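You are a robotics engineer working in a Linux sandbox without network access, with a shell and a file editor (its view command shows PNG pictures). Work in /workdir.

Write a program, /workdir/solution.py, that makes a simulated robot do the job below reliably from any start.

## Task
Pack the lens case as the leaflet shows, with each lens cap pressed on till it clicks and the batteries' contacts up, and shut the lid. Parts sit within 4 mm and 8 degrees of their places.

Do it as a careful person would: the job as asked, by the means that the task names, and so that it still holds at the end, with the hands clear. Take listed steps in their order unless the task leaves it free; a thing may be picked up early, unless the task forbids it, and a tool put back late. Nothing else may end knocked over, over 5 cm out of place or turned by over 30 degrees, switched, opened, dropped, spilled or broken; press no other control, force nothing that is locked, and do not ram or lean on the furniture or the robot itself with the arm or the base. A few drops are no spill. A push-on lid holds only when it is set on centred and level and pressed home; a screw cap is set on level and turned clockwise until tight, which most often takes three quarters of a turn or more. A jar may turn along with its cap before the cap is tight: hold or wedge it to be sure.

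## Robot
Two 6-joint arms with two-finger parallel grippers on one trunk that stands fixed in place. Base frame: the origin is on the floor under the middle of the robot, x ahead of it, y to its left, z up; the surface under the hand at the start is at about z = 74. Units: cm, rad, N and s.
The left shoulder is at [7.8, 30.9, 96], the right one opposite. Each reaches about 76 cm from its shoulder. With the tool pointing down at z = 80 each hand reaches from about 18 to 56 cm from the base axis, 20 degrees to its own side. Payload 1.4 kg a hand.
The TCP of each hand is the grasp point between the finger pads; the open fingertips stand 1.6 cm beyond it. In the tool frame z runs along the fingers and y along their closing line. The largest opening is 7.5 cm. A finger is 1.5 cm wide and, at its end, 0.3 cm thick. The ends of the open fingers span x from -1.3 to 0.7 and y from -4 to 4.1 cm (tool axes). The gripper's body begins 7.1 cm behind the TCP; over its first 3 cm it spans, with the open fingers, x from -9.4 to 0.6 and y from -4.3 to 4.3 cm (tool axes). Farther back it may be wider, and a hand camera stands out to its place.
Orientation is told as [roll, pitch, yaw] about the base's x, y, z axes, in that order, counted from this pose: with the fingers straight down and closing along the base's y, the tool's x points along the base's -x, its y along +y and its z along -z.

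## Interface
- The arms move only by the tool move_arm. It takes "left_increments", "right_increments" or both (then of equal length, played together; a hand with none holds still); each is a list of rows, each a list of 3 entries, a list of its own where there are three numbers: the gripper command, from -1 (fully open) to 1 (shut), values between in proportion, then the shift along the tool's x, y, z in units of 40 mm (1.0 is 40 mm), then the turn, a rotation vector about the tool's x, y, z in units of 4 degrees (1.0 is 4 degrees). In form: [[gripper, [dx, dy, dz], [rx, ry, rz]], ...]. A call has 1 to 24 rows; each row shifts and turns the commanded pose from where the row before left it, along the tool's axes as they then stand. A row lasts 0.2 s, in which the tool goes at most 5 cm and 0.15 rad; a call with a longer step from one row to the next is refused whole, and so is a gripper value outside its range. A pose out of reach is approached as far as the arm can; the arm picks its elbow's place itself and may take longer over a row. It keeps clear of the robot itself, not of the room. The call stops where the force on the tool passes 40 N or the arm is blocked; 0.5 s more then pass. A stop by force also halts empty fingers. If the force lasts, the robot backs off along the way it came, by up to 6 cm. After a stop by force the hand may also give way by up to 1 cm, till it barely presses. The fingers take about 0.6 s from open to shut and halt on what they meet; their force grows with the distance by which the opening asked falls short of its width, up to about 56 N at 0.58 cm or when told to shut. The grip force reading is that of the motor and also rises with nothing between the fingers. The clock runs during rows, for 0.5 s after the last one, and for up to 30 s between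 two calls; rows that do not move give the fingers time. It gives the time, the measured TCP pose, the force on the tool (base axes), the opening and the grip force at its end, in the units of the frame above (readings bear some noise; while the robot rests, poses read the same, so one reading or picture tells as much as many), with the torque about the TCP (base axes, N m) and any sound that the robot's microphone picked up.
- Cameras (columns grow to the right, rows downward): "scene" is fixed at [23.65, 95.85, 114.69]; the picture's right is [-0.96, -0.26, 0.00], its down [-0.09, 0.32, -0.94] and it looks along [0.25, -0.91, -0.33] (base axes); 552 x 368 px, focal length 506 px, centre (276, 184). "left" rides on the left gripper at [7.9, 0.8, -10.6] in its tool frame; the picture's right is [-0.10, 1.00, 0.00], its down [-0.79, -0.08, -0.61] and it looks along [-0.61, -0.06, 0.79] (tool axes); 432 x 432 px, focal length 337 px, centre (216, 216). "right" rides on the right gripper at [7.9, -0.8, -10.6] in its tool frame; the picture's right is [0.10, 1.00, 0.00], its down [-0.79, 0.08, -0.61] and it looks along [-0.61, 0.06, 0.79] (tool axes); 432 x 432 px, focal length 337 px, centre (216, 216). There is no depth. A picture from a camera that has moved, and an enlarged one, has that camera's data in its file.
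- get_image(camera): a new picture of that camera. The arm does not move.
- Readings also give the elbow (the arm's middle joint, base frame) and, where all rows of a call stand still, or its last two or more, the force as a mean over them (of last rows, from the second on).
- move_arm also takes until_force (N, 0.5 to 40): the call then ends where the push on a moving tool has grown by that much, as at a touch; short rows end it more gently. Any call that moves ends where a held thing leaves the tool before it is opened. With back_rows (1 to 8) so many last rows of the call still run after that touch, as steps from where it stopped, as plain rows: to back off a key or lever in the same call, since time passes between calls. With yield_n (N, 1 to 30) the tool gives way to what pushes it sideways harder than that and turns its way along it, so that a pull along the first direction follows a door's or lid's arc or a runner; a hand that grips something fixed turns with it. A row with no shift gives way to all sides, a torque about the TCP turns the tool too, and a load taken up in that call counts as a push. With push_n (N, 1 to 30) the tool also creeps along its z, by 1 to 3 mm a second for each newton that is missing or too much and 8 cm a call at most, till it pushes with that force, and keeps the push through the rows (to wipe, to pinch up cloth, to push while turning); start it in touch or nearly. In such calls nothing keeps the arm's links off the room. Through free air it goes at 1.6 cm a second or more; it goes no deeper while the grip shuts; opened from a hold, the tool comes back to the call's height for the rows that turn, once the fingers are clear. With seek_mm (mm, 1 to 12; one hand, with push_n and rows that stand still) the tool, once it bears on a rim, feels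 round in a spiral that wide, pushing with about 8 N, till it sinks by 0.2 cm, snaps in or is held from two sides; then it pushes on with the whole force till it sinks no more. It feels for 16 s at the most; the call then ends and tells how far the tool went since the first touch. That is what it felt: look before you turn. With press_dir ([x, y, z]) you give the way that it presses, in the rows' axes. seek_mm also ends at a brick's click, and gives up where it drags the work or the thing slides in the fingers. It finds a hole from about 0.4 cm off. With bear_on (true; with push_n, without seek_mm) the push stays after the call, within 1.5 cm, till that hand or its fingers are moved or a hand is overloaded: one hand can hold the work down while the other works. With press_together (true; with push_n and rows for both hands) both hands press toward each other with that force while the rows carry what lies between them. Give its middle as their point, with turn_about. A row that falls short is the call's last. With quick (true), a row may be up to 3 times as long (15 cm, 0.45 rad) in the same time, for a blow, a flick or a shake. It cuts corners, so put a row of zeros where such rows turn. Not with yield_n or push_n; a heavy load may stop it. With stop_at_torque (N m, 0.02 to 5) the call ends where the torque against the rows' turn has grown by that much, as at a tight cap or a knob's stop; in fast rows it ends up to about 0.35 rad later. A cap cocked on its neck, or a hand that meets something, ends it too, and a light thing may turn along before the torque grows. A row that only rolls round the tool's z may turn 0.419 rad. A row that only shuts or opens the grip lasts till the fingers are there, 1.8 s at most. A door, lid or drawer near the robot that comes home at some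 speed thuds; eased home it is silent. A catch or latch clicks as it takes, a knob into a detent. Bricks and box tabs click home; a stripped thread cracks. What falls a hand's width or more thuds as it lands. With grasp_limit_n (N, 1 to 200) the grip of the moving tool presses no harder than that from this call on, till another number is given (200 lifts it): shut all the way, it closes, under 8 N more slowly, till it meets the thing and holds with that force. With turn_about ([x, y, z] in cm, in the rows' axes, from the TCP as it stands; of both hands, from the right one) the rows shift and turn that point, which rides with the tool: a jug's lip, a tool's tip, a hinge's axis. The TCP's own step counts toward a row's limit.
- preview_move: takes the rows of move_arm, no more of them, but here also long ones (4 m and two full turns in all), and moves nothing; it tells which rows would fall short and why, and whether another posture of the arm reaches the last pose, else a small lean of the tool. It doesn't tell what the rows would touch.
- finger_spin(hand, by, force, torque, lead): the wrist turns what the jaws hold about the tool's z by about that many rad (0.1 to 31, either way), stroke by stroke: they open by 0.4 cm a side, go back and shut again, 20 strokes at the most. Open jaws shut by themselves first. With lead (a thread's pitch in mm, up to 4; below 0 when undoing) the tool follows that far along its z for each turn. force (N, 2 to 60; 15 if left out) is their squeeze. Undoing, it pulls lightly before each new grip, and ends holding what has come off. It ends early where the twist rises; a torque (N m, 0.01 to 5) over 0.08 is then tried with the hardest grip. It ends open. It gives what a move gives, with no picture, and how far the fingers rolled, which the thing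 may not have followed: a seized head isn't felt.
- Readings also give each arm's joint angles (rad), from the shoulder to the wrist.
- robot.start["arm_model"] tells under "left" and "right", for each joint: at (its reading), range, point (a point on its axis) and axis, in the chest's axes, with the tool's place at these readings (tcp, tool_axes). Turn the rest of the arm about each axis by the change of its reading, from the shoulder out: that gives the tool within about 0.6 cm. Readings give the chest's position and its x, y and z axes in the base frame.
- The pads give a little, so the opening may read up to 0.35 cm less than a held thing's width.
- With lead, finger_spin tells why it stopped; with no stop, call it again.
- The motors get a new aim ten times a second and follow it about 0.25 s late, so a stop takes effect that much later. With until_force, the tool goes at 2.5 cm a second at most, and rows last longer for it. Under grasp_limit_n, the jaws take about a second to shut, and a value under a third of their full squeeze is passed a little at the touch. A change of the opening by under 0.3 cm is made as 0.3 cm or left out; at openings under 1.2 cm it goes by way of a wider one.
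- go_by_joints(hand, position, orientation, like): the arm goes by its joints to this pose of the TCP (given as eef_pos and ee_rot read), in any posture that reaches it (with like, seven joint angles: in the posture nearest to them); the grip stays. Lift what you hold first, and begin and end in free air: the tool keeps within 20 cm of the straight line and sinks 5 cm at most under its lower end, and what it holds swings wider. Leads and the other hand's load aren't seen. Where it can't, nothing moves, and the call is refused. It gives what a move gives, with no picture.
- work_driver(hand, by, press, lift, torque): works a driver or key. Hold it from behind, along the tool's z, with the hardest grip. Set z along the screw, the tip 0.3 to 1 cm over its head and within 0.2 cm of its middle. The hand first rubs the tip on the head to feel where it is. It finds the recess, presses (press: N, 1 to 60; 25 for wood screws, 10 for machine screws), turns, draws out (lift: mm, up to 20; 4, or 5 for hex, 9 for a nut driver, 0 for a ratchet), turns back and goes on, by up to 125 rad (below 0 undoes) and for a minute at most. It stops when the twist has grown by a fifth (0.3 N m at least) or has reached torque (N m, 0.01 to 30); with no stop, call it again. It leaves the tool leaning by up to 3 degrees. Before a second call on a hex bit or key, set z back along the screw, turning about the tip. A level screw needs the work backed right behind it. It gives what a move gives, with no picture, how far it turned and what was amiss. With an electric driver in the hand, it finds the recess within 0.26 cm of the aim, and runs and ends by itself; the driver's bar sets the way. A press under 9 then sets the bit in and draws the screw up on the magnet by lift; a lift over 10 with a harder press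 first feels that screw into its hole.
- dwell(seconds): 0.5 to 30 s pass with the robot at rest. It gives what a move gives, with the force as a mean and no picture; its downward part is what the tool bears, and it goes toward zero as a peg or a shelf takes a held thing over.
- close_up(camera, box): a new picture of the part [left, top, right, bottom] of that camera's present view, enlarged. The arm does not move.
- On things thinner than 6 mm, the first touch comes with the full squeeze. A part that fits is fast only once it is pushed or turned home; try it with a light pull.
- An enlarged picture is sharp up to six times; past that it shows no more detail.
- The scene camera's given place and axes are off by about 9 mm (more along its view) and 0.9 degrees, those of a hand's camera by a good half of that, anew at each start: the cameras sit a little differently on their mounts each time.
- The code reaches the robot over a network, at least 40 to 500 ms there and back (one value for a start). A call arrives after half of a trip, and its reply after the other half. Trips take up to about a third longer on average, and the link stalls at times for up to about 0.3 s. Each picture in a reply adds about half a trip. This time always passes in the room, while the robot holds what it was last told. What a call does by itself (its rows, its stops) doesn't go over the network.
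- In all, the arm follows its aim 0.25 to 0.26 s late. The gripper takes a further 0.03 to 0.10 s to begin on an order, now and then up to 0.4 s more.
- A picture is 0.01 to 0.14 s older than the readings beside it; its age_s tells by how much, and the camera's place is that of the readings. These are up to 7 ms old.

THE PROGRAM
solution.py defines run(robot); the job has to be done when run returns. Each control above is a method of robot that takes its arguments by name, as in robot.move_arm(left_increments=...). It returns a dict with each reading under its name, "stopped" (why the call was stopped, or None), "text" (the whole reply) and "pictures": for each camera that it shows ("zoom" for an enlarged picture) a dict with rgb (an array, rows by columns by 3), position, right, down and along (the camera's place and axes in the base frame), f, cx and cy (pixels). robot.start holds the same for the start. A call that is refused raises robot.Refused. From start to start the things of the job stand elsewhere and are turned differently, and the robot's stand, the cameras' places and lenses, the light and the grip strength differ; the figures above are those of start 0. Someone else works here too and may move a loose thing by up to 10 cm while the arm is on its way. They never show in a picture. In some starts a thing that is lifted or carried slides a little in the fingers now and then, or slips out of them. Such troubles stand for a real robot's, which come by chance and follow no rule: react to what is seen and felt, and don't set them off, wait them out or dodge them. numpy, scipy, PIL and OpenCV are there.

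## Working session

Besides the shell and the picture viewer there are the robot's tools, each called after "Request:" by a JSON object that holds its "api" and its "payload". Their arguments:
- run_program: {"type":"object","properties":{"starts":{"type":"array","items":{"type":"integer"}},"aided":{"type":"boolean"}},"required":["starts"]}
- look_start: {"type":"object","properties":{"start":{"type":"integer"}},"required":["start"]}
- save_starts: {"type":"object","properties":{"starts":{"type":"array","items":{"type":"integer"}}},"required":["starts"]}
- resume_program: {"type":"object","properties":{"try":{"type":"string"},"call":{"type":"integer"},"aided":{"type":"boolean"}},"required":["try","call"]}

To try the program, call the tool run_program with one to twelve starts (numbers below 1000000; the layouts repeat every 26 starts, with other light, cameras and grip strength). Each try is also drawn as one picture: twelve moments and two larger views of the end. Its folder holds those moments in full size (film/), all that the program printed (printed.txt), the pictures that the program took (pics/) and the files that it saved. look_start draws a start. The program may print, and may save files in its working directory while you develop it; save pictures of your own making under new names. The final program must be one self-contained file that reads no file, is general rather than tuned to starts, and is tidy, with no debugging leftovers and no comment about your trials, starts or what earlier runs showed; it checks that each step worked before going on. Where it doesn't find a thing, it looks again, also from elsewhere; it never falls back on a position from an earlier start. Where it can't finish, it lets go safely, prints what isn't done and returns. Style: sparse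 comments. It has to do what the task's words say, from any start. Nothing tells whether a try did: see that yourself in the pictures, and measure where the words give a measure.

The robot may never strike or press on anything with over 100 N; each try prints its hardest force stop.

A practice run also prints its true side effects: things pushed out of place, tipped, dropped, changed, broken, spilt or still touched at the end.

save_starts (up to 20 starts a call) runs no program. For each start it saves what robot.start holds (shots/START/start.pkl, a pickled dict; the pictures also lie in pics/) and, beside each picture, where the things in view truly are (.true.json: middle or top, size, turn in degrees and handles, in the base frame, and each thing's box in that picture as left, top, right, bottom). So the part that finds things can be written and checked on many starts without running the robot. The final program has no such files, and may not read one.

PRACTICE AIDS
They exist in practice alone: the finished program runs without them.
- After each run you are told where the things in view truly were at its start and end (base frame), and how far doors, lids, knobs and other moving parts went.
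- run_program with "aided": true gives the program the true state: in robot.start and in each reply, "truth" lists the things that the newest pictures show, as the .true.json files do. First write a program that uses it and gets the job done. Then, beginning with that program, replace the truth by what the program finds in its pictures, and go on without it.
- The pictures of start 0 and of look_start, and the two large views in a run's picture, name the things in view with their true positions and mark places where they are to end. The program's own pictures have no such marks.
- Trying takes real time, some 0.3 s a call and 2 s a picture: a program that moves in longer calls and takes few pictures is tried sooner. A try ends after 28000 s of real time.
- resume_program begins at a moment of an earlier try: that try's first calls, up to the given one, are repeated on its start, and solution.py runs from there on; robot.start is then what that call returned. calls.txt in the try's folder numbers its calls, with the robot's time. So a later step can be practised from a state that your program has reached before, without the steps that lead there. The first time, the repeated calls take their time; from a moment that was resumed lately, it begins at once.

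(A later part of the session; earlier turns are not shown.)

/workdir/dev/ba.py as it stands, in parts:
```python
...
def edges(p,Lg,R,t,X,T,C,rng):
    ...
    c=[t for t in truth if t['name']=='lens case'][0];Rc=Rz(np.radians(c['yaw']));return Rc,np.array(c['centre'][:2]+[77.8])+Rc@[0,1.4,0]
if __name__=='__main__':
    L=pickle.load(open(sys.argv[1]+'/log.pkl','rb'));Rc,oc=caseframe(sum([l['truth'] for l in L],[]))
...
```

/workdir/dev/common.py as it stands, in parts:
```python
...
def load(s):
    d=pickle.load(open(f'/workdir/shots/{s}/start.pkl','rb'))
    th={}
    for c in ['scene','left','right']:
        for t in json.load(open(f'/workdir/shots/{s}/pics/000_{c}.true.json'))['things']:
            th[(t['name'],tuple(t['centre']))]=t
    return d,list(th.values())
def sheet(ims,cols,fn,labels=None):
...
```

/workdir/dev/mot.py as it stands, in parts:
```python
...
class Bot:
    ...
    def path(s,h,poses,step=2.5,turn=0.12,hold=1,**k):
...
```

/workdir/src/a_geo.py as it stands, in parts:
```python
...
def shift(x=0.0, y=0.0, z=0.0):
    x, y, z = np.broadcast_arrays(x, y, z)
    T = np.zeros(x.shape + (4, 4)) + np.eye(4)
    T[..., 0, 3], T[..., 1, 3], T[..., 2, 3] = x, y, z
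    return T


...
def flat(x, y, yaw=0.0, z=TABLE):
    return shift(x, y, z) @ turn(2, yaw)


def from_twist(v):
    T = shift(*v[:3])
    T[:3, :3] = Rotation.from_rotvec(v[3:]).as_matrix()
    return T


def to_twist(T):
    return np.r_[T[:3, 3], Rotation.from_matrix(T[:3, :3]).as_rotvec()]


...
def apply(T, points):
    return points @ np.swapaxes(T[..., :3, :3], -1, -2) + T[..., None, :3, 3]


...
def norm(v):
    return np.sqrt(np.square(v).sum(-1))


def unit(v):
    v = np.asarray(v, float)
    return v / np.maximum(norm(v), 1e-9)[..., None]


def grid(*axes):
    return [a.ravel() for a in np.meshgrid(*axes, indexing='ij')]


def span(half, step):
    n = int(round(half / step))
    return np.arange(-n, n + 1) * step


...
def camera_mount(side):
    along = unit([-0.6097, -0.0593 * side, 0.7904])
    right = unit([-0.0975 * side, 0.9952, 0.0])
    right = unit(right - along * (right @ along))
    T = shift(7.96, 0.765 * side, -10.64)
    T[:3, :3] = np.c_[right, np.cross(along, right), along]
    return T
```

```bash
cd /workdir; cat > src/b_edges.py <<'E'


# Pictures, and models made of edge points that are matched against them.

def lookup(image, u, v):
    u, v = np.atleast_2d(u - 0.5).astype(np.float32), np.atleast_2d(v - 0.5).astype(np.float32)
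    return cv2.remap(image, u, v, cv2.INTER_LINEAR, borderValue=(np.nan,) * 4)


class View:
    """A hand camera's picture as log colour; what the gripper hides is NaN."""

    def __init__(self, picture, arm):
        self.arm, self.q, self.width = arm, arm.q.copy(), arm.width
        self.f, self.centre = picture['f'], np.array([picture['cx'], picture['cy']])
        rgb = np.asarray(picture['rgb'], np.float32)
        self.size = np.array(rgb.shape[1::-1])
        self.log = cv2.GaussianBlur(np.log((rgb + 12) / (330 - rgb)), (0, 0), 0.7)

    @property
    def tool(self):
        return self.arm.tool_at(self.q)

    @property
    def pose(self):
        return self.tool @ self.arm.mount

    def pixels(self, points):
        depth = np.where(points[..., 2:] > 1, points[..., :2].dtype.type(1) * points[..., 2:], np.nan)
        return points[..., :2] / depth * self.f + self.centre

    def hide(self, corners, margin):
        """Blanks the outline of a convex body whose corners are given in the camera's frame."""
        points = corners[:, :2] / np.maximum(corners[:, 2:], 0.5) * self.f + self.centre
        hull = cv2.convexHull(np.clip(points, -2e4, 2e4).astype(np.int32))
        mask = np.zeros(self.log.shape[:2], np.uint8)
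        cv2.fillConvexPoly(mask, hull, 1)
        cv2.polylines(mask, [hull], True, 1, max(1, int(2 * margin * self.f)))
        self.log[mask > 0] = np.nan

    def colours(self, T, points):
        """Log colour at points of a model whose pose in the world is T."""
        uv = np.nan_to_num(self.pixels(apply(inv(self.pose) @ T, points)), nan=-9)
        return lookup(self.log, uv[:, 0], uv[:, 1])[0]


class Edges:
    """Each point has a place, a tangent, a way outward, a face that must be seen, one that must not,
    and the colour step expected from outside to inside (zero where any step will do)."""

    def __init__(self, *pieces):
        self.rows = np.vstack(pieces)
        self.place, self.tangent, self.out, self.front, self.back, self.step = np.split(self.rows, 6, 1)

    def facing(self, eye):
        ray = unit(eye[..., None, :] - self.place)
        return ((ray * self.front).sum(-1) > 0.12) & ((ray * self.back).sum(-1) <= 0.05)


def edge_rows(*columns):
    return np.hstack(np.broadcast_arrays(*[np.atleast_2d(c) for c in columns]))


def circle(x, y, z, radius, count):
    a = np.arange(count) * 2 * np.pi / count
    out = np.c_[np.cos(a), np.sin(a), 0 * a]
    return out * radius + [x, y, z], np.cross(EZ, out), out


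def oblong(x, y, z, length, width, spacing):
    parts = []
    for out, half, across in ((EX, length, width), (EY, width, length)):
        count = max(1, int(round(across / spacing)))
        along = (np.arange(count)[:, None] + 0.5 - count / 2) / count * (across - 0.1)
        for sign in (1, -1):
            tangent = np.cross(EZ, sign * out)
            parts.append(edge_rows([x, y, z] + sign * out * half / 2 + along * tangent, tangent, sign * out))
    return np.split(np.vstack(parts), 3, 1)


def marking(curve, step):
    return edge_rows(*curve, EZ, 0 * EZ, unit(step))


def top_edge(curve, step):
    place, tangent, out = curve
    return edge_rows(place, tangent, unit(out + EZ), EZ, out, unit(step))


def side_edge(curve, step, inside=1):
    """A level line on an upright face; inside is +1 where the inside lies above it."""
    place, tangent, out = curve
    return edge_rows(place, tangent, inside * unit(out - EZ), out, 0 * EZ, unit(step))


def match(view, model, poses, gap):
    """For each pose in the world, how well the picture shows the model's steps, from -1 to 1."""
    channels, which = np.unique(model.step, axis=0, return_inverse=True)
    blur = max(0.3, 0.4 * gap * view.f / np.median(norm(poses[::17, :3, 3] - view.pose[:3, 3])))
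    images = [cv2.GaussianBlur(view.log @ c.astype(np.float32), (0, 0), blur) if c.any() else None for c in channels]
    lens = np.array([[view.f, 0, view.centre[0], 0], [0, view.f, view.centre[1], 0], [0, 0, 1, 0]])
    scores = []
    for start in range(0, len(poses), 2000):
        T = inv(view.pose) @ poses[start:start + 2000]
        P, eye = (lens @ T).astype(np.float32), inv(T)[:, :3, 3]
        eye = (eye / norm(eye)[:, None]).astype(np.float32)
        total, count, due = np.zeros((3, len(T)))
        for k, image in enumerate(images):
            if image is None:
                continue
            pick = which.ravel() == k
            sides = []
            for sign in (-1, 1):
                X = np.c_[model.place[pick] + sign * gap * model.out[pick], np.ones(pick.sum())].T.astype(np.float32)
                depth = 1 / np.maximum(P[:, 2] @ X, 1e-3)
                sides.append(lookup(image, P[:, 0] @ X * depth, P[:, 1] @ X * depth))
            step = sides[0] - sides[1]
            facing = (eye @ model.front[pick].T.astype(np.float32) > 0.12) \
                & (eye @ model.back[pick].T.astype(np.float32) <= 0.05)
            seen = facing & (step == step)
            total += np.where(seen, np.clip(step * 3.3, -1, 1), 0).sum(1)
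            count += seen.sum(1)
            due += facing.sum(1)
        scores.append(total / (0.65 * count + 0.35 * due + 1e-6))
    return np.concatenate(scores)


def find_edges(view, model, T, reach):
    """Looks up to reach (cm) across each edge of the model, posed at T in the camera's frame."""
    index = np.flatnonzero(model.facing(inv(T)[:3, 3]))
    X = apply(T, model.place[index])
    uv = view.pixels(X)
    along = unit(view.pixels(X + 0.01 * model.tangent[index] @ T[:3, :3].T) - uv)
    normal = np.c_[-along[:, 1], along[:, 0]]
    normal *= np.sign(((view.pixels(X + 0.01 * model.out[index] @ T[:3, :3].T) - uv) * normal).sum(1))[:, None]
    keep = np.all((uv > 0) & (uv < view.size), 1) & np.isfinite(normal[:, 0])
    index, X, uv, normal = index[keep], X[keep], uv[keep], normal[keep]
    if not len(index):
        return index, uv, normal, np.zeros(0, bool), 0
    pixels = np.maximum(reach * view.f / X[:, 2], 2.0)
    pitch = np.maximum(pixels / 14, 0.5)
    offsets = np.arange(-17, 18) * pitch[:, None]
    line = lookup(view.log, uv[:, :1] + offsets * normal[:, :1], uv[:, 1:] + offsets * normal[:, 1:])
    step, offsets = line[:, :-4] - line[:, 4:], offsets[:, 3:-3]
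    clear = np.isfinite(step[:, 11:20, 0]).all(1)
    step = np.nan_to_num(step)
    size, wanted = norm(step), model.step[index]
    strength = np.where(wanted.any(1)[:, None], (step * wanted[:, None]).sum(2), size)
    before, peak, after = strength[:, :-2], strength[:, 1:-1], strength[:, 2:]
    chroma = np.abs(wanted.sum(1))[:, None] < 0.9
    good = (peak >= before) & (peak > after) & (peak > 0.09) & (np.abs(offsets) <= pixels[:, None]) \
        & (peak > np.where(chroma, 0.15, 0.6) * size[:, 1:-1])
    merit = good * np.sqrt(np.abs(peak)) * np.exp(-0.7 * (offsets / pixels[:, None]) ** 2)
    at = np.arange(len(index)), merit.argmax(1)
    fine = 0.5 * (before[at] - after[at]) / np.minimum(before[at] - 2 * peak[at] + after[at], -1e-6)
    found = uv + (offsets[at] + np.clip(fine, -1, 1) * pitch)[:, None] * normal
    return index[clear], found[clear], normal[clear], good[at][clear], len(index)


class Fit:
    """Moves a model from the pose T (camera frame) onto the picture's edges. sigma is the doubt about T
    along and about the model's axes. support is the share of the points in view that lie on an edge."""

    def __init__(self, view, model, T, sigma, reaches):
        prior, start = np.diag(1 / np.square(sigma)), T
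        self.support, self.count, self.seen, self.info = 0.0, 0, 0.0, np.zeros((6, 6))
        for reach in reaches:
            index, found, normal, good, _ = find_edges(view, model, T, reach)
            if good.sum() < 6:
                self.support, self.count = 0.0, 0
                break
            place, found, normal = model.place[index[good]], found[good], normal[good]
            for _ in range(3):
                X = apply(T, place)
                scale = view.f / X[:, 2]
                error = np.nan_to_num(((found - view.pixels(X)) * normal).sum(1), nan=99)
                push = np.c_[normal, -(normal * X[:, :2]).sum(1) / X[:, 2]] * scale[:, None] @ T[:3, :3]
                J = np.c_[push, np.cross(place, push)]
                noise = np.maximum(reach * scale / 4, 0.6)
                weight = 1 / (noise ** 2 + error ** 2) / 2
                self.info = J.T @ (J * weight[:, None])
                pull = J.T @ (weight * error) - prior @ to_twist(inv(start) @ T)
                T = T @ from_twist(np.linalg.solve(self.info + prior, pull))
            self.index = index[good][np.abs(error) < np.maximum(0.05 * scale, 0.9)]
            self.count = len(self.index)
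            self.support = self.count / len(index)
            self.seen = len(index) / max(1, model.facing(inv(T)[:3, 3]).sum())
        self.pose = T
E
cat > dev/lib.py <<'E'
import sys,glob,pickle,json,time
sys.path.insert(0,'/workdir/dev')
import numpy as np
from common import sheet,camR,load,loadpic
for _f in sorted(glob.glob('/workdir/src/[a-y]_*.py')): exec(compile(open(_f).read(),_f,'exec'))
np.set_printoptions(precision=3,suppress=True,linewidth=170)
SIDE={'left':1,'right':-1}
def rq(h,a):
    s=SIDE[h];return np.array([-s*a[0],a[1],a[3],a[4],-s*(a[5]-np.pi/2),-s*a[6]])
class FakeArm:
    def __init__(s,h): s.side=SIDE[h];s.name=h;s.dq=np.zeros(6);s.mount=camera_mount(s.side);s.q=np.zeros(6);s.width=7.5
    def tool_at(s,q): return fk(s.side,q+s.dq)
    def view(s,l):
        s.q=rq(s.name,l['read'][s.name+'_joint angles']);s.width=l['read'][s.name+'_gripper_width'];v=View(l['pic'],s);v.rgb=l['pic']['rgb'];return v
def draw(v,items,k=1,g=0.7):
    im=(255*(v.rgb/255.)**g).astype(np.uint8);im=cv2.resize(im,None,fx=k,fy=k,interpolation=cv2.INTER_CUBIC)
    for m,T,col in items:
        uv=v.pixels(apply(T,m.place[m.facing(inv(T)[:3,3])]))
        for p in uv[np.isfinite(uv[:,0])]:
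            if abs(p).max()<3000: cv2.circle(im,(int((p[0]*k-.5)*16),int((p[1]*k-.5)*16)),14,col,-1,16,4)
    return im
E
cat > dev/fing.py <<'E'
from lib import *
from scipy.optimize import least_squares
V=[]
for s in range(12):
    A=pickle.load(open(f'/workdir/runs/009_start{s}/log.pkl','rb'))
    for h in('right','left'):
        L=[l for l in A if l['cam']==h];a=FakeArm(h);l=dict(L[0]);l['pic']=dict(l['pic']);l['pic']['rgb']=np.median([x['pic']['rgb'] for x in L],0).astype(np.uint8)
        V.append(a.view(l))
# outline vertices for the +y finger: outer chain from the tip back, inner chain from the tip back
P0=np.array([[.55,4.05,1.6],[.6,4.75,-.8],[.7,6.6,-4.4],  [.55,3.75,1.6],[-.55,3.75,1.5],[-2.4,3.9,-.3],[-5,4.1,-2.7]])
SEG=[(0,1,8,[0,1,0]),(1,2,8,[0,1,0]),(3,4,4,[0,-1,0]),(4,5,6,[0,-1,0]),(5,6,6,[0,-1,0]),(0,3,1,[0,0,1])]
def model(P):
    rows=[]
    for sg in(1,-1):
        for a,b,n,o in SEG:
            t=(np.arange(n)[:,None]+.5)/n*.8+.1;m=np.array([1,sg,1])
            rows+=[edge_rows((P[a]+t*(P[b]-P[a]))*m,unit(P[b]-P[a])*m,np.array(o)*m,unit([1,0,-1]),0*EZ,unit([-.7,-1,-1.3]))]*(3 if n==1 else 1)
    return Edges(*rows)
P=P0.copy();M=model(P);D=[]
for v in V:
    x,y=grid(span(.9,.05),span(.9,.05));mt=v.arm.mount
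    poses=v.pose@shift(x,y,0)@inv(mt);sc=match(v,M,poses,0.1);D.append(inv(v.pose)@poses[sc.argmax()])
sig=np.array([.3,.3,.3,.006,.006,.006])
cam0=[inv(v.arm.mount) for v in V]
X=np.array([to_twist(v.arm.mount.__class__(0) if 0 else D[i]@v.arm.mount) for i,v in enumerate(V)])
for reach in(.4,.3,.2,.1,.08,.06):
    M=model(P);obs=[find_edges(v,M,from_twist(x)@c,reach) for v,x,c in zip(V,X,cam0)]
    def f(z):
        p=z[:P.size].reshape(-1,3);m=model(p);o=[]
        for v,x,c,(i,fd,n,g,_) in zip(V,z[P.size:].reshape(-1,6),cam0,obs):
            e=((v.pixels(apply(from_twist(x)@c,m.place[i[g]]))-fd[g])*n[g]).sum(1)/(reach*8);o.append(np.sign(e)*np.sqrt(np.log1p(e*e)))
        W=np.array([[10,1,50],[10,1,5],[10,1,5],[1,50,50],[1,50,1],[1,5,1],[1,5,1]])
        return np.r_[np.concatenate(o),(z[P.size:].reshape(-1,6)/sig).ravel(),((p-P0)*W).ravel()]
    r=least_squares(f,np.r_[P.ravel(),X.ravel()],max_nfev=8);P=r.x[:P.size].reshape(-1,3);X=r.x[P.size:].reshape(-1,6)
    print(reach,r.cost,np.mean([o[3].mean() for o in obs]))
print(P,X.mean(0),X.std(0));M=model(P)
sheet([draw(v,[(M,from_twist(x)@c,(255,0,0))],2)[260:620] for v,x,c in list(zip(V,X,cam0))[:6]],2,'/workdir/view/a.png')
E
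time python dev/fing.py
```

```text
0.4 367.53222715482644 0.97493961352657
0.3 255.87091880675527 0.9719806763285024
0.2 196.05232757165712 0.9500000000000001
0.1 198.5604482466638 0.9199518710793857
0.08 220.92004966704536 0.9181489035155486
0.06 277.8593888604676 0.9153883790158938
[[ 0.625  4.025  1.6  ]
 [ 0.622  4.506 -1.088]
 [ 0.696  5.824 -4.426]
 [ 0.623  3.757  1.597]
 [-0.477  3.762  1.595]
 [-1.744  3.773  0.212]
 [-4.766  3.941 -3.345]] [-0.046 -0.008 -0.072 -0.     0.001 -0.001] [0.303 0.269 0.468 0.004 0.004 0.005]
real	0m39.929s
user	0m43.798s
sys	0m1.663s
```

View /workdir/view/a.png

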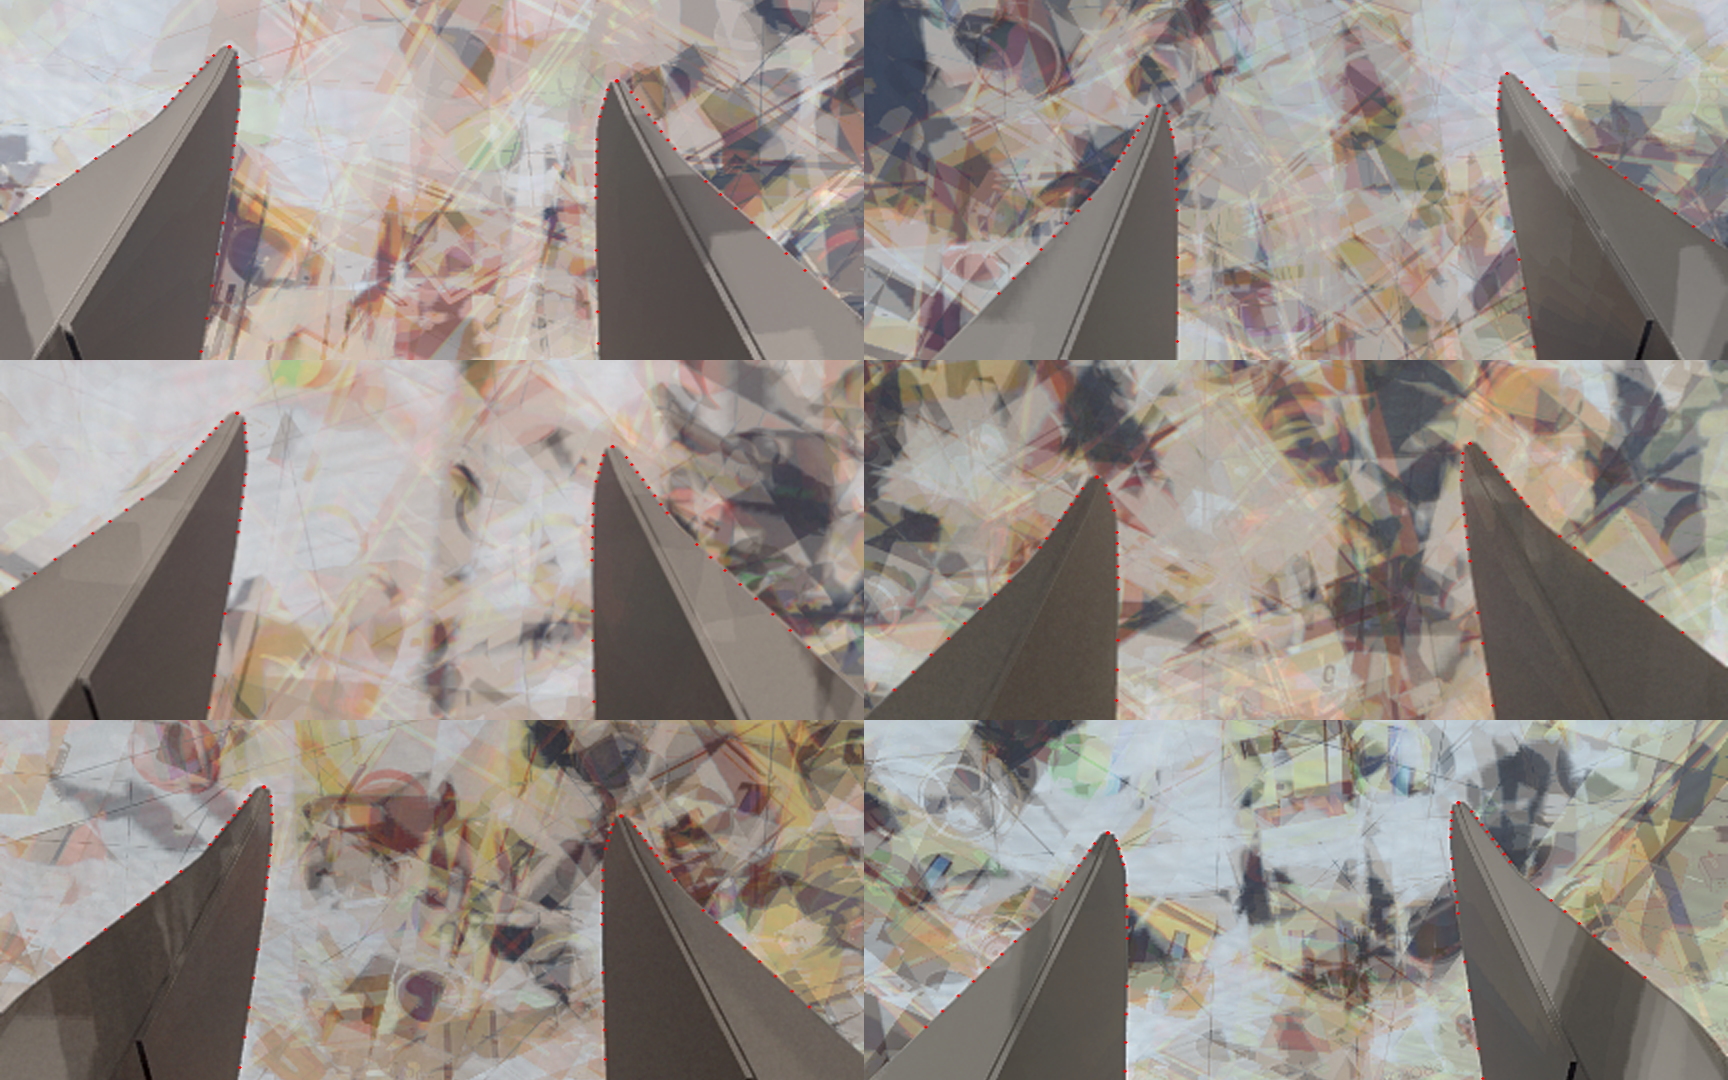

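```bash
cd /workdir; cat > dev/fing.py <<'E'
from lib import *
from scipy.optimize import least_squares
V=[]
for s in range(12):
    A=pickle.load(open(f'/workdir/runs/009_start{s}/log.pkl','rb'))
    for h in('right','left'):
        a=FakeArm(h);L=[a.view(l) for l in A if l['cam']==h];L[0].log=np.mean([x.log for x in L],0);V.append(L[0])
P0=np.array([[.62,4.03,1.6],[.62,4.5,-1.1],[.7,5.8,-4.4],[.62,4.03,1.6],[.62,4.5,-1.1],[.7,5.8,-4.4], [.62,3.75,1.6],[-.48,3.75,1.6],[-1.74,3.77,.2],[-4.77,3.94,-3.35]])
def model(P,side):
    rows=[]
    for sg in(1,-1):
        k=0 if sg==side else 3
        for a,b,n,o in [(k,k+1,8,EY),(k+1,k+2,8,EY),(6,7,4,-EY),(7,8,6,-EY),(8,9,8,-EY),(k,6,1,EZ)]:
            t=(np.arange(n)[:,None]+.5)/n*.8+.1;m=np.array([1,sg,1])
            rows+=[edge_rows((P[a]+t*(P[b]-P[a]))*m,unit(P[b]-P[a])*m,np.array(o)*m,unit([1,0,-1]),0*EZ,unit([-.7,-1,-1.3]))]*(3 if n==1 else 1)
    return Edges(*rows)
P=P0.copy();D=[]
for v in V:
    x,y=grid(span(.9,.05),span(.9,.05));mt=v.arm.mount
    poses=v.pose@shift(x,y,0)@inv(mt);sc=match(v,model(P,v.arm.side),poses,0.1);D.append(inv(v.pose)@poses[sc.argmax()])
sig=np.array([.3,.3,.4,.005,.005,.005])
cam0=[inv(v.arm.mount) for v in V]
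X=np.array([to_twist(D[i]@v.arm.mount) for i,v in enumerate(V)])
for reach in(.4,.3,.2,.1,.08):
    obs=[find_edges(v,model(P,v.arm.side),from_twist(x)@c,reach) for v,x,c in zip(V,X,cam0)]
    def f(z):
        p=z[:P.size].reshape(-1,3);m={s:model(p,s) for s in(1,-1)};o=[]
        for v,x,c,(i,fd,n,g,_) in zip(V,z[P.size:].reshape(-1,6),cam0,obs):
            e=((v.pixels(apply(from_twist(x)@c,m[v.arm.side].place[i[g]]))-fd[g])*n[g]).sum(1)/(reach*8);o.append(np.sign(e)*np.sqrt(np.log1p(e*e)))
        W=np.array([[10,1,50],[10,1,5],[10,1,5]]*2+[[1,50,50],[1,50,1],[1,5,1],[1,5,1]])
        return np.r_[np.concatenate(o),(z[P.size:].reshape(-1,6)/sig).ravel(),((p-P0)*W).ravel()]
    r=least_squares(f,np.r_[P.ravel(),X.ravel()],max_nfev=8);P=r.x[:P.size].reshape(-1,3);X=r.x[P.size:].reshape(-1,6)
    print(reach,r.cost,np.mean([o[3].mean() for o in obs]))
print(P.round(3).tolist(),X[::2].mean(0),X[1::2].mean(0),X.std(0))
T=np.array([(from_twist(x)@c)[:3,3]-c[:3,3] for x,c in zip(X,cam0)]);print(T.mean(0),T.std(0))
E
time python dev/fing.py; python - <<'E'
import pickle
V,D,n=pickle.load(open('/workdir/runs/006_start22/ba.pkl','rb'))
names=['wl_u0','wl_du','wl_v','wl_dv','wl_w','wl_h','sl_u0','sl_du','sl_v','sl_w','sl_h','in_u','in_v0','in_v1','in_z','out_v0','out_v1','out_z']
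print({k:round(float(d*.9928),3) for k,d in zip(names,D)})
E
```

```text
0.4 145.5590279319212 0.9834522022022023
0.3 126.25318370195815 0.983108108108108
0.2 124.76453471972845 0.9724099099099099
0.1 142.43318750322598 0.9487612612612613
0.08 157.40613935238565 0.9391891891891891
[[0.65, 3.951, 1.601], [0.666, 4.428, -1.169], [0.688, 5.769, -4.41], [0.636, 3.94, 1.599], [0.646, 4.416, -1.154], [0.683, 5.747, -4.406], [0.48, 3.742, 1.603], [-0.53, 3.751, 1.631], [-1.834, 3.771, 0.258], [-4.938, 3.958, -3.32]] [-0.121 -0.133 -0.112  0.001 -0.    -0.001] [ 0.066  0.045  0.072 -0.     0.    -0.002] [0.29  0.264 0.478 0.003 0.003 0.005]
[-0.03  -0.046 -0.02 ] [0.313 0.275 0.478]
{'wl_u0': -10.716, 'wl_du': 7.3, 'wl_v': 0.659, 'wl_dv': 0.004, 'wl_w': 2.665, 'wl_h': 0.777, 'sl_u0': -11.51, 'sl_du': 4.0, 'sl_v': -7.384, 'sl_w': 2.247, 'sl_h': 0.948, 'in_u': 14.991, 'in_v0': -8.228, 'in_v1': 8.141, 'in_z': 0.015, 'out_v0': -8.538, 'out_v1': 8.538, 'out_z': 0.0}
real	0m37.079s
user	0m40.410s
sys	0m1.402s
```

```bash
cd /workdir; cat > dev/dims.py <<'E'
from lib import *
from scipy.optimize import least_squares
def optimise(build,P0,W,items,reaches,sig=(1,1,1,.03,.03,.3)):
    # items: [view,key,T]
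    P=np.array(P0,float);sig=np.array(sig)
    for reach in reaches:
        obs=[find_edges(v,build(P,k),T,reach) for v,k,T in items]
        def f(z):
            m={k:build(z[:len(P)],k) for k in {i[1] for i in items}};o=[]
            for (v,k,T),x,(i,fd,n,g,_) in zip(items,z[len(P):].reshape(-1,6),obs):
                e=((v.pixels(apply(T@from_twist(x),m[k].place[i[g]]))-fd[g])*n[g]).sum(1)/(reach/4*v.f/T[2,3]);o.append(np.sign(e)*np.sqrt(np.log1p(e*e)))
            return np.r_[np.concatenate(o),(z[len(P):].reshape(-1,6)/sig).ravel(),(z[:len(P)]-P0)*W]
        r=least_squares(f,np.r_[P,np.zeros(6*len(items))],max_nfev=8);P=r.x[:len(P)]
        for it,x in zip(items,r.x[len(P):].reshape(-1,6)): it[2]=it[2]@from_twist(x)
        print(reach,round(r.cost,1),round(np.mean([o[3].mean() for o in obs]),2),P)
    return P
COL={'red':[1,-.3,-.3],'yellow':[1,.8,-.4],'green':[-.3,1,.1],'white':[1,1,1]}
CH={'red':[1,-.6,-.4],'yellow':[.6,.4,-1],'green':[-.65,1,-.35],'white':[1,.6,.2]}
SZ={'red':(2.75,4.8),'yellow':(2.55,5.2),'green':(2.35,5.5),'white':(2.15,5.8)}
O=0*EZ
def lens(P,c):
    r,h=SZ[c];n=48
    return Edges(side_edge(circle(0,0,h-P[0],r+P[1],n),COL[c]),side_edge(circle(0,0,h-P[2],r-P[3],n),COL[c],-1),
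      top_edge(circle(0,0,h-P[4],r-P[5],n),O),side_edge(circle(0,0,P[6],r-P[7],n),O),top_edge(circle(0,0,h,r-P[8],n),O),side_edge(circle(0,0,h,r-P[8],n),O))
def cap(P,c):
    r=SZ[c][0];return Edges(top_edge(circle(0,0,1.4-P[0],r-P[1],48),CH[c]),side_edge(circle(0,0,0,r,48),CH[c]))
def batt(P,c):
    return Edges(*[marking(oblong(k*P[0],P[3],5.2+P[6],P[1],P[2],.2),[.2,-.1,-1]) for k in(-1,0,1)],top_edge(oblong(0,0,5.2-P[4],3.8-P[5],2.2-P[5],.3),[1,.6,.2]),side_edge(oblong(0,0,P[4],3.8-P[5],2.2-P[5],.3),[1,.6,.2]))
FC={'orange':[1,0,-1],'blue':[-1,0,1],'grey':[0,0,0]}
def rack(P,c):
    return Edges(top_edge(oblong(0,0,2,13,7.2,.5),[1,.2,-1]),side_edge(oblong(0,0,0,13,7.2,.5),[1,.2,-1]),*[marking(oblong(k*P[0],0,P[3],P[1],P[2],.3),s) for k,s in((1,O),(0,O),(-1,FC['blue']))])
if __name__=='__main__':
    L=pickle.load(open('/workdir/runs/010_start21/log.pkl','rb'));ims=[]
    for build,P0,W,ks in((lens,[1.8,0,1.1,.3,.1,.3,.1,.05,.7],[1,100,1,1,3,1,5,1,1],[1,3,5,7]),(cap,[.1,.02],[1,1],[21,23,25,27,29,31]),(batt,[.9,.45,.9,0,.05,.05,0],[1,1,1,10,10,10,10],[13,15,17,19]),(rack,[4.2,.8,5,5.6],[1]*4,[33])):
        items=[]
        for k in ks:
            l=L[k];v=FakeArm(l['cam']).view(l);c=l['tag'].split()[0].split('-')[0]
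            ts=[t for t in L[k-1]['truth'] if t['name']==l['tag']];t=min(ts,key=lambda t:norm(v.pixels(apply(inv(v.pose),np.array([t['centre']])))[0]-216))
            x,y,z=grid(span(2,.1),span(2,.1),span(1,.25));poses=flat(t['centre'][0]+x,t['centre'][1]+y,t['yaw']*DEG,74+z);m=build(np.array(P0),c);sc=match(v,m,poses,.12)
            items.append([v,c,inv(v.pose)@poses[sc.argmax()]])
        P=optimise(build,np.array(P0),np.array(W),items,(.3,.25,.2,.15,.1,.06))
        ims+=[draw(v,[(build(P,c),T,(255,0,255))]) for v,c,T in items[:4]]
    sheet(ims[:4]+ims[5:],4,'/workdir/view/a.png')
E
time python dev/dims.py
```

```text
0.3 142.5 1.0 [ 1.929 -0.001  1.178  0.25   0.143  0.291  0.231  0.077  0.666]
0.25 107.2 1.0 [1.925 0.001 1.173 0.242 0.145 0.342 0.256 0.083 0.667]
0.2 96.0 1.0 [1.925 0.001 1.171 0.244 0.154 0.363 0.257 0.084 0.673]
0.15 105.2 0.99 [1.929 0.001 1.174 0.243 0.149 0.363 0.249 0.089 0.673]
0.1 109.8 0.97 [1.937 0.001 1.177 0.238 0.137 0.353 0.232 0.103 0.662]
0.06 134.6 0.95 [1.958 0.001 1.195 0.234 0.117 0.345 0.177 0.122 0.649]
0.3 12.4 0.88 [ 0.017 -0.019]
0.25 9.7 0.88 [ 0.087 -0.012]
0.2 9.4 0.88 [ 0.158 -0.006]
0.15 13.0 0.87 [0.212 0.002]
0.1 24.4 0.88 [0.241 0.003]
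0.06 42.7 0.88 [0.258 0.005]
0.3 73.4 0.99 [0.9  0.45 0.9  0.   0.05 0.05 0.  ]
0.25 89.6 0.99 [0.9  0.45 0.9  0.   0.05 0.05 0.  ]
0.2 106.5 0.97 [0.9  0.45 0.9  0.   0.05 0.05 0.  ]
0.15 136.2 0.95 [0.9  0.45 0.9  0.   0.05 0.05 0.  ]
0.1 176.4 0.9 [0.9  0.45 0.9  0.   0.05 0.05 0.  ]
0.06 164.0 0.7 [0.9  0.45 0.9  0.   0.05 0.05 0.  ]
0.3 22.2 0.96 [4.213 0.774 5.064 5.53 ]
0.25 8.4 0.96 [4.224 0.772 5.057 5.531]
0.2 10.9 0.96 [4.225 0.772 5.054 5.53 ]
0.15 16.2 0.96 [4.225 0.773 5.057 5.529]
0.1 25.2 0.96 [4.226 0.773 5.058 5.528]
0.06 43.0 0.95 [4.227 0.775 5.06  5.526]
real	0m14.037s
user	0m22.847s
sys	0m0.456s
```

View /workdir/view/a.png

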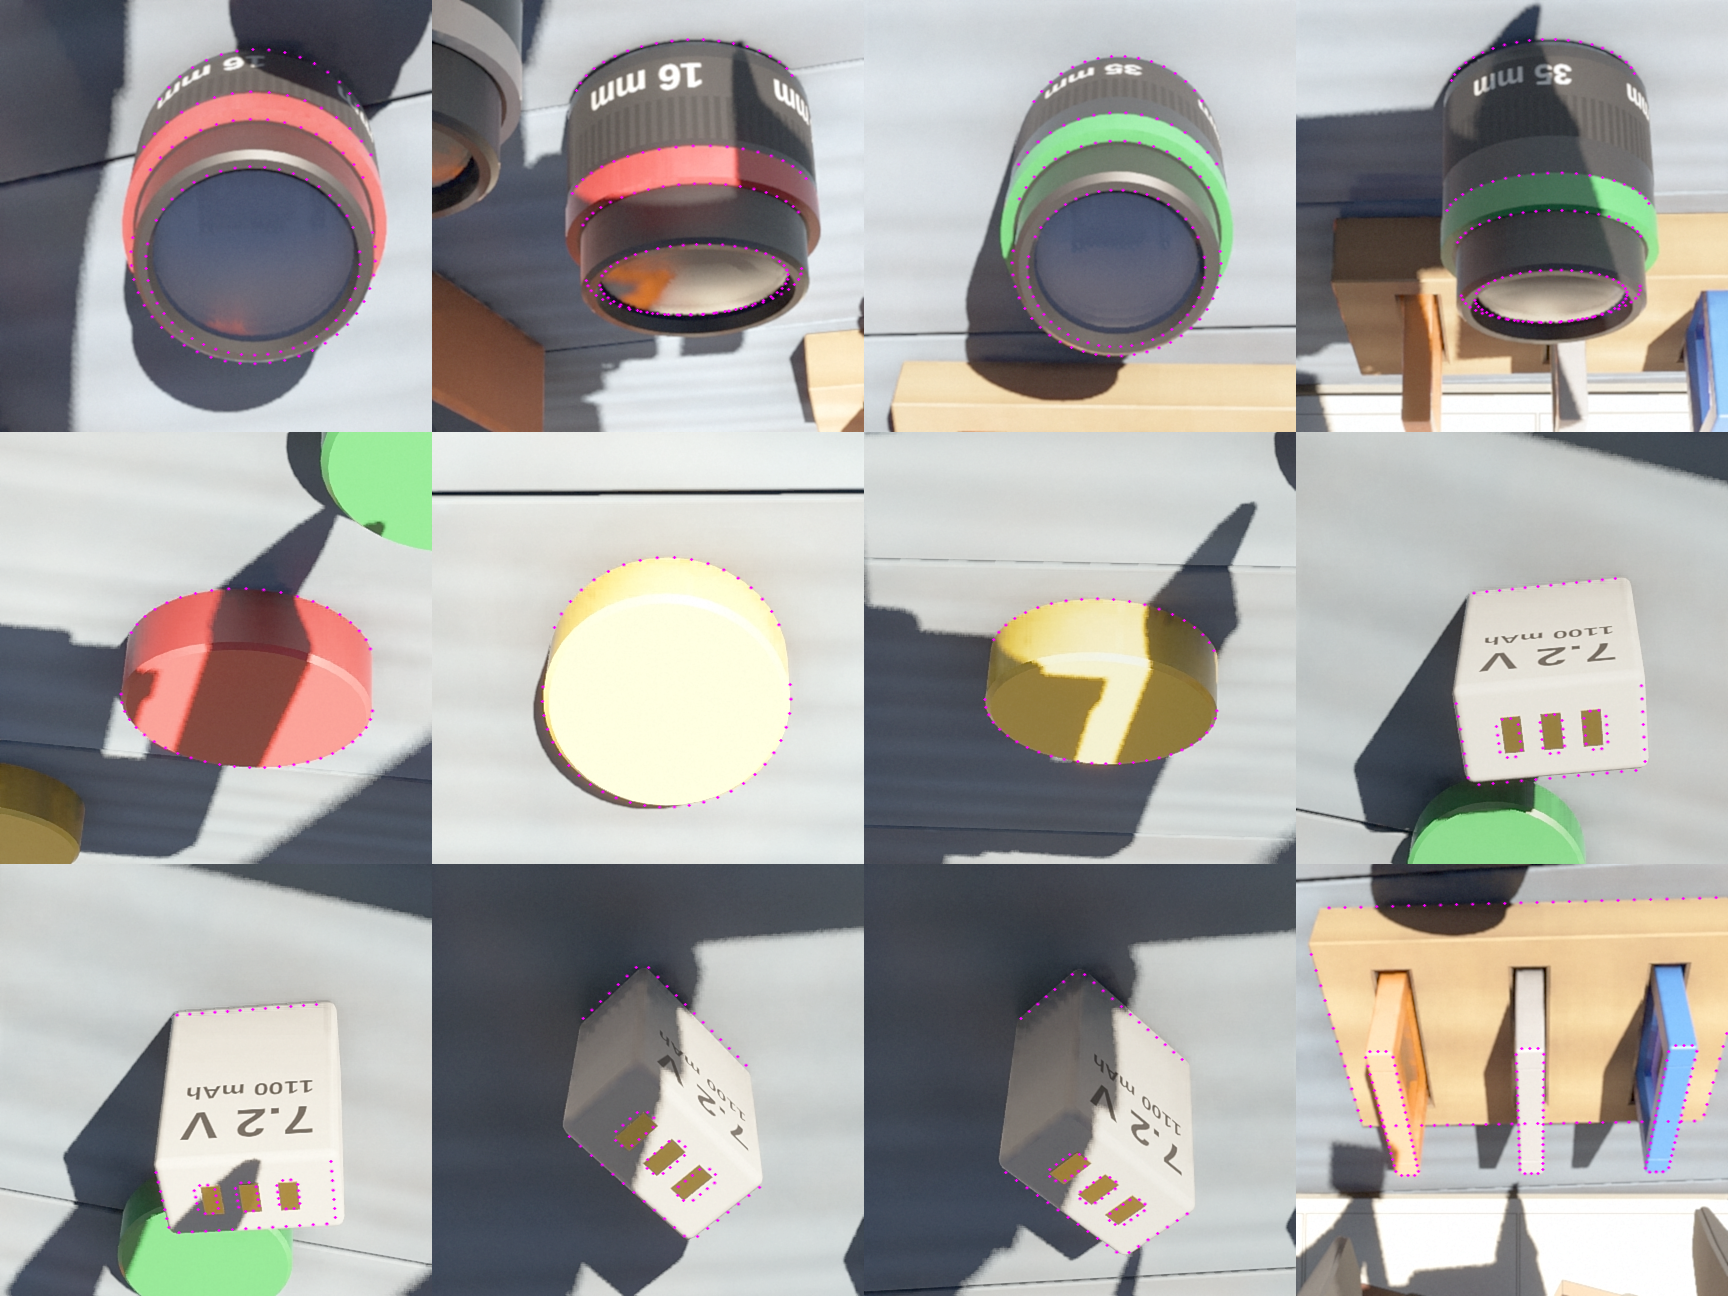

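```bash
cd /workdir; python - <<'E'
import re
s=open('dev/dims.py').read()
s=s.replace("top_edge(circle(0,0,h-P[4],r-P[5],n),O),side_edge(circle(0,0,P[6],r-P[7],n),O),top_edge(circle(0,0,h,r-P[8],n),O),side_edge(circle(0,0,h,r-P[8],n),O))","top_edge(circle(0,0,h-P[4],r-P[5],n),[-1,-1,-1]),side_edge(circle(0,0,P[6],r-P[7],n),O),side_edge(circle(0,0,h,r-P[8],n),O))")
s=s.replace("[1.8,0,1.1,.3,.1,.3,.1,.05,.7],[1,100,1,1,3,1,5,1,1]","[2.1,0,1.4,.3,.1,.3,.1,.05,.7],[1,100,1,1,30,1,30,1,1]").replace("P[1],P[2],.2)","P[1],P[2],.23)").replace("[.9,.45,.9,0,.05,.05,0]","[.8,.42,.9,0,.05,.05,0]")
s=s.replace("sig=(1,1,1,.03,.03,.3)","sig=(1,1,1,.01,.01,.3)")
s=s.replace("(cap,[.1,.02],[1,1],[21,23,25,27,29,31]),","").replace(",(rack,[4.2,.8,5,5.6],[1]*4,[33])",",").replace("ims[:4]+ims[5:]","ims")
open('dev/dims.py','w').write(s)
E
time python dev/dims.py
```

```text
0.3 109.2 1.0 [1.938 0.006 1.211 0.272 0.119 0.306 0.125 0.034 0.645]
0.25 114.3 1.0 [1.928 0.01  1.193 0.251 0.124 0.314 0.14  0.063 0.618]
0.2 100.0 1.0 [1.927 0.012 1.188 0.241 0.115 0.314 0.155 0.072 0.604]
0.15 92.1 0.97 [1.911 0.013 1.176 0.239 0.107 0.316 0.177 0.086 0.616]
0.1 108.9 0.96 [1.885 0.017 1.148 0.226 0.104 0.321 0.199 0.102 0.646]
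0.06 140.1 0.92 [1.874 0.019 1.143 0.226 0.097 0.324 0.22  0.099 0.657]
0.3 41.3 0.99 [ 0.809  0.418  0.894 -0.002  0.05   0.05   0.002]
0.25 45.6 0.98 [ 0.811  0.418  0.893 -0.002  0.05   0.05   0.002]
0.2 59.8 0.98 [ 0.811  0.418  0.893 -0.002  0.05   0.05   0.002]
0.15 78.0 0.97 [ 0.811  0.418  0.893 -0.002  0.05   0.05   0.002]
0.1 99.3 0.96 [0.823 0.403 0.824 0.003 0.103 0.002 0.007]
0.06 58.0 0.97 [0.82  0.401 0.82  0.014 0.107 0.006 0.028]
real	0m6.296s
user	0m11.075s
sys	0m0.183s
```

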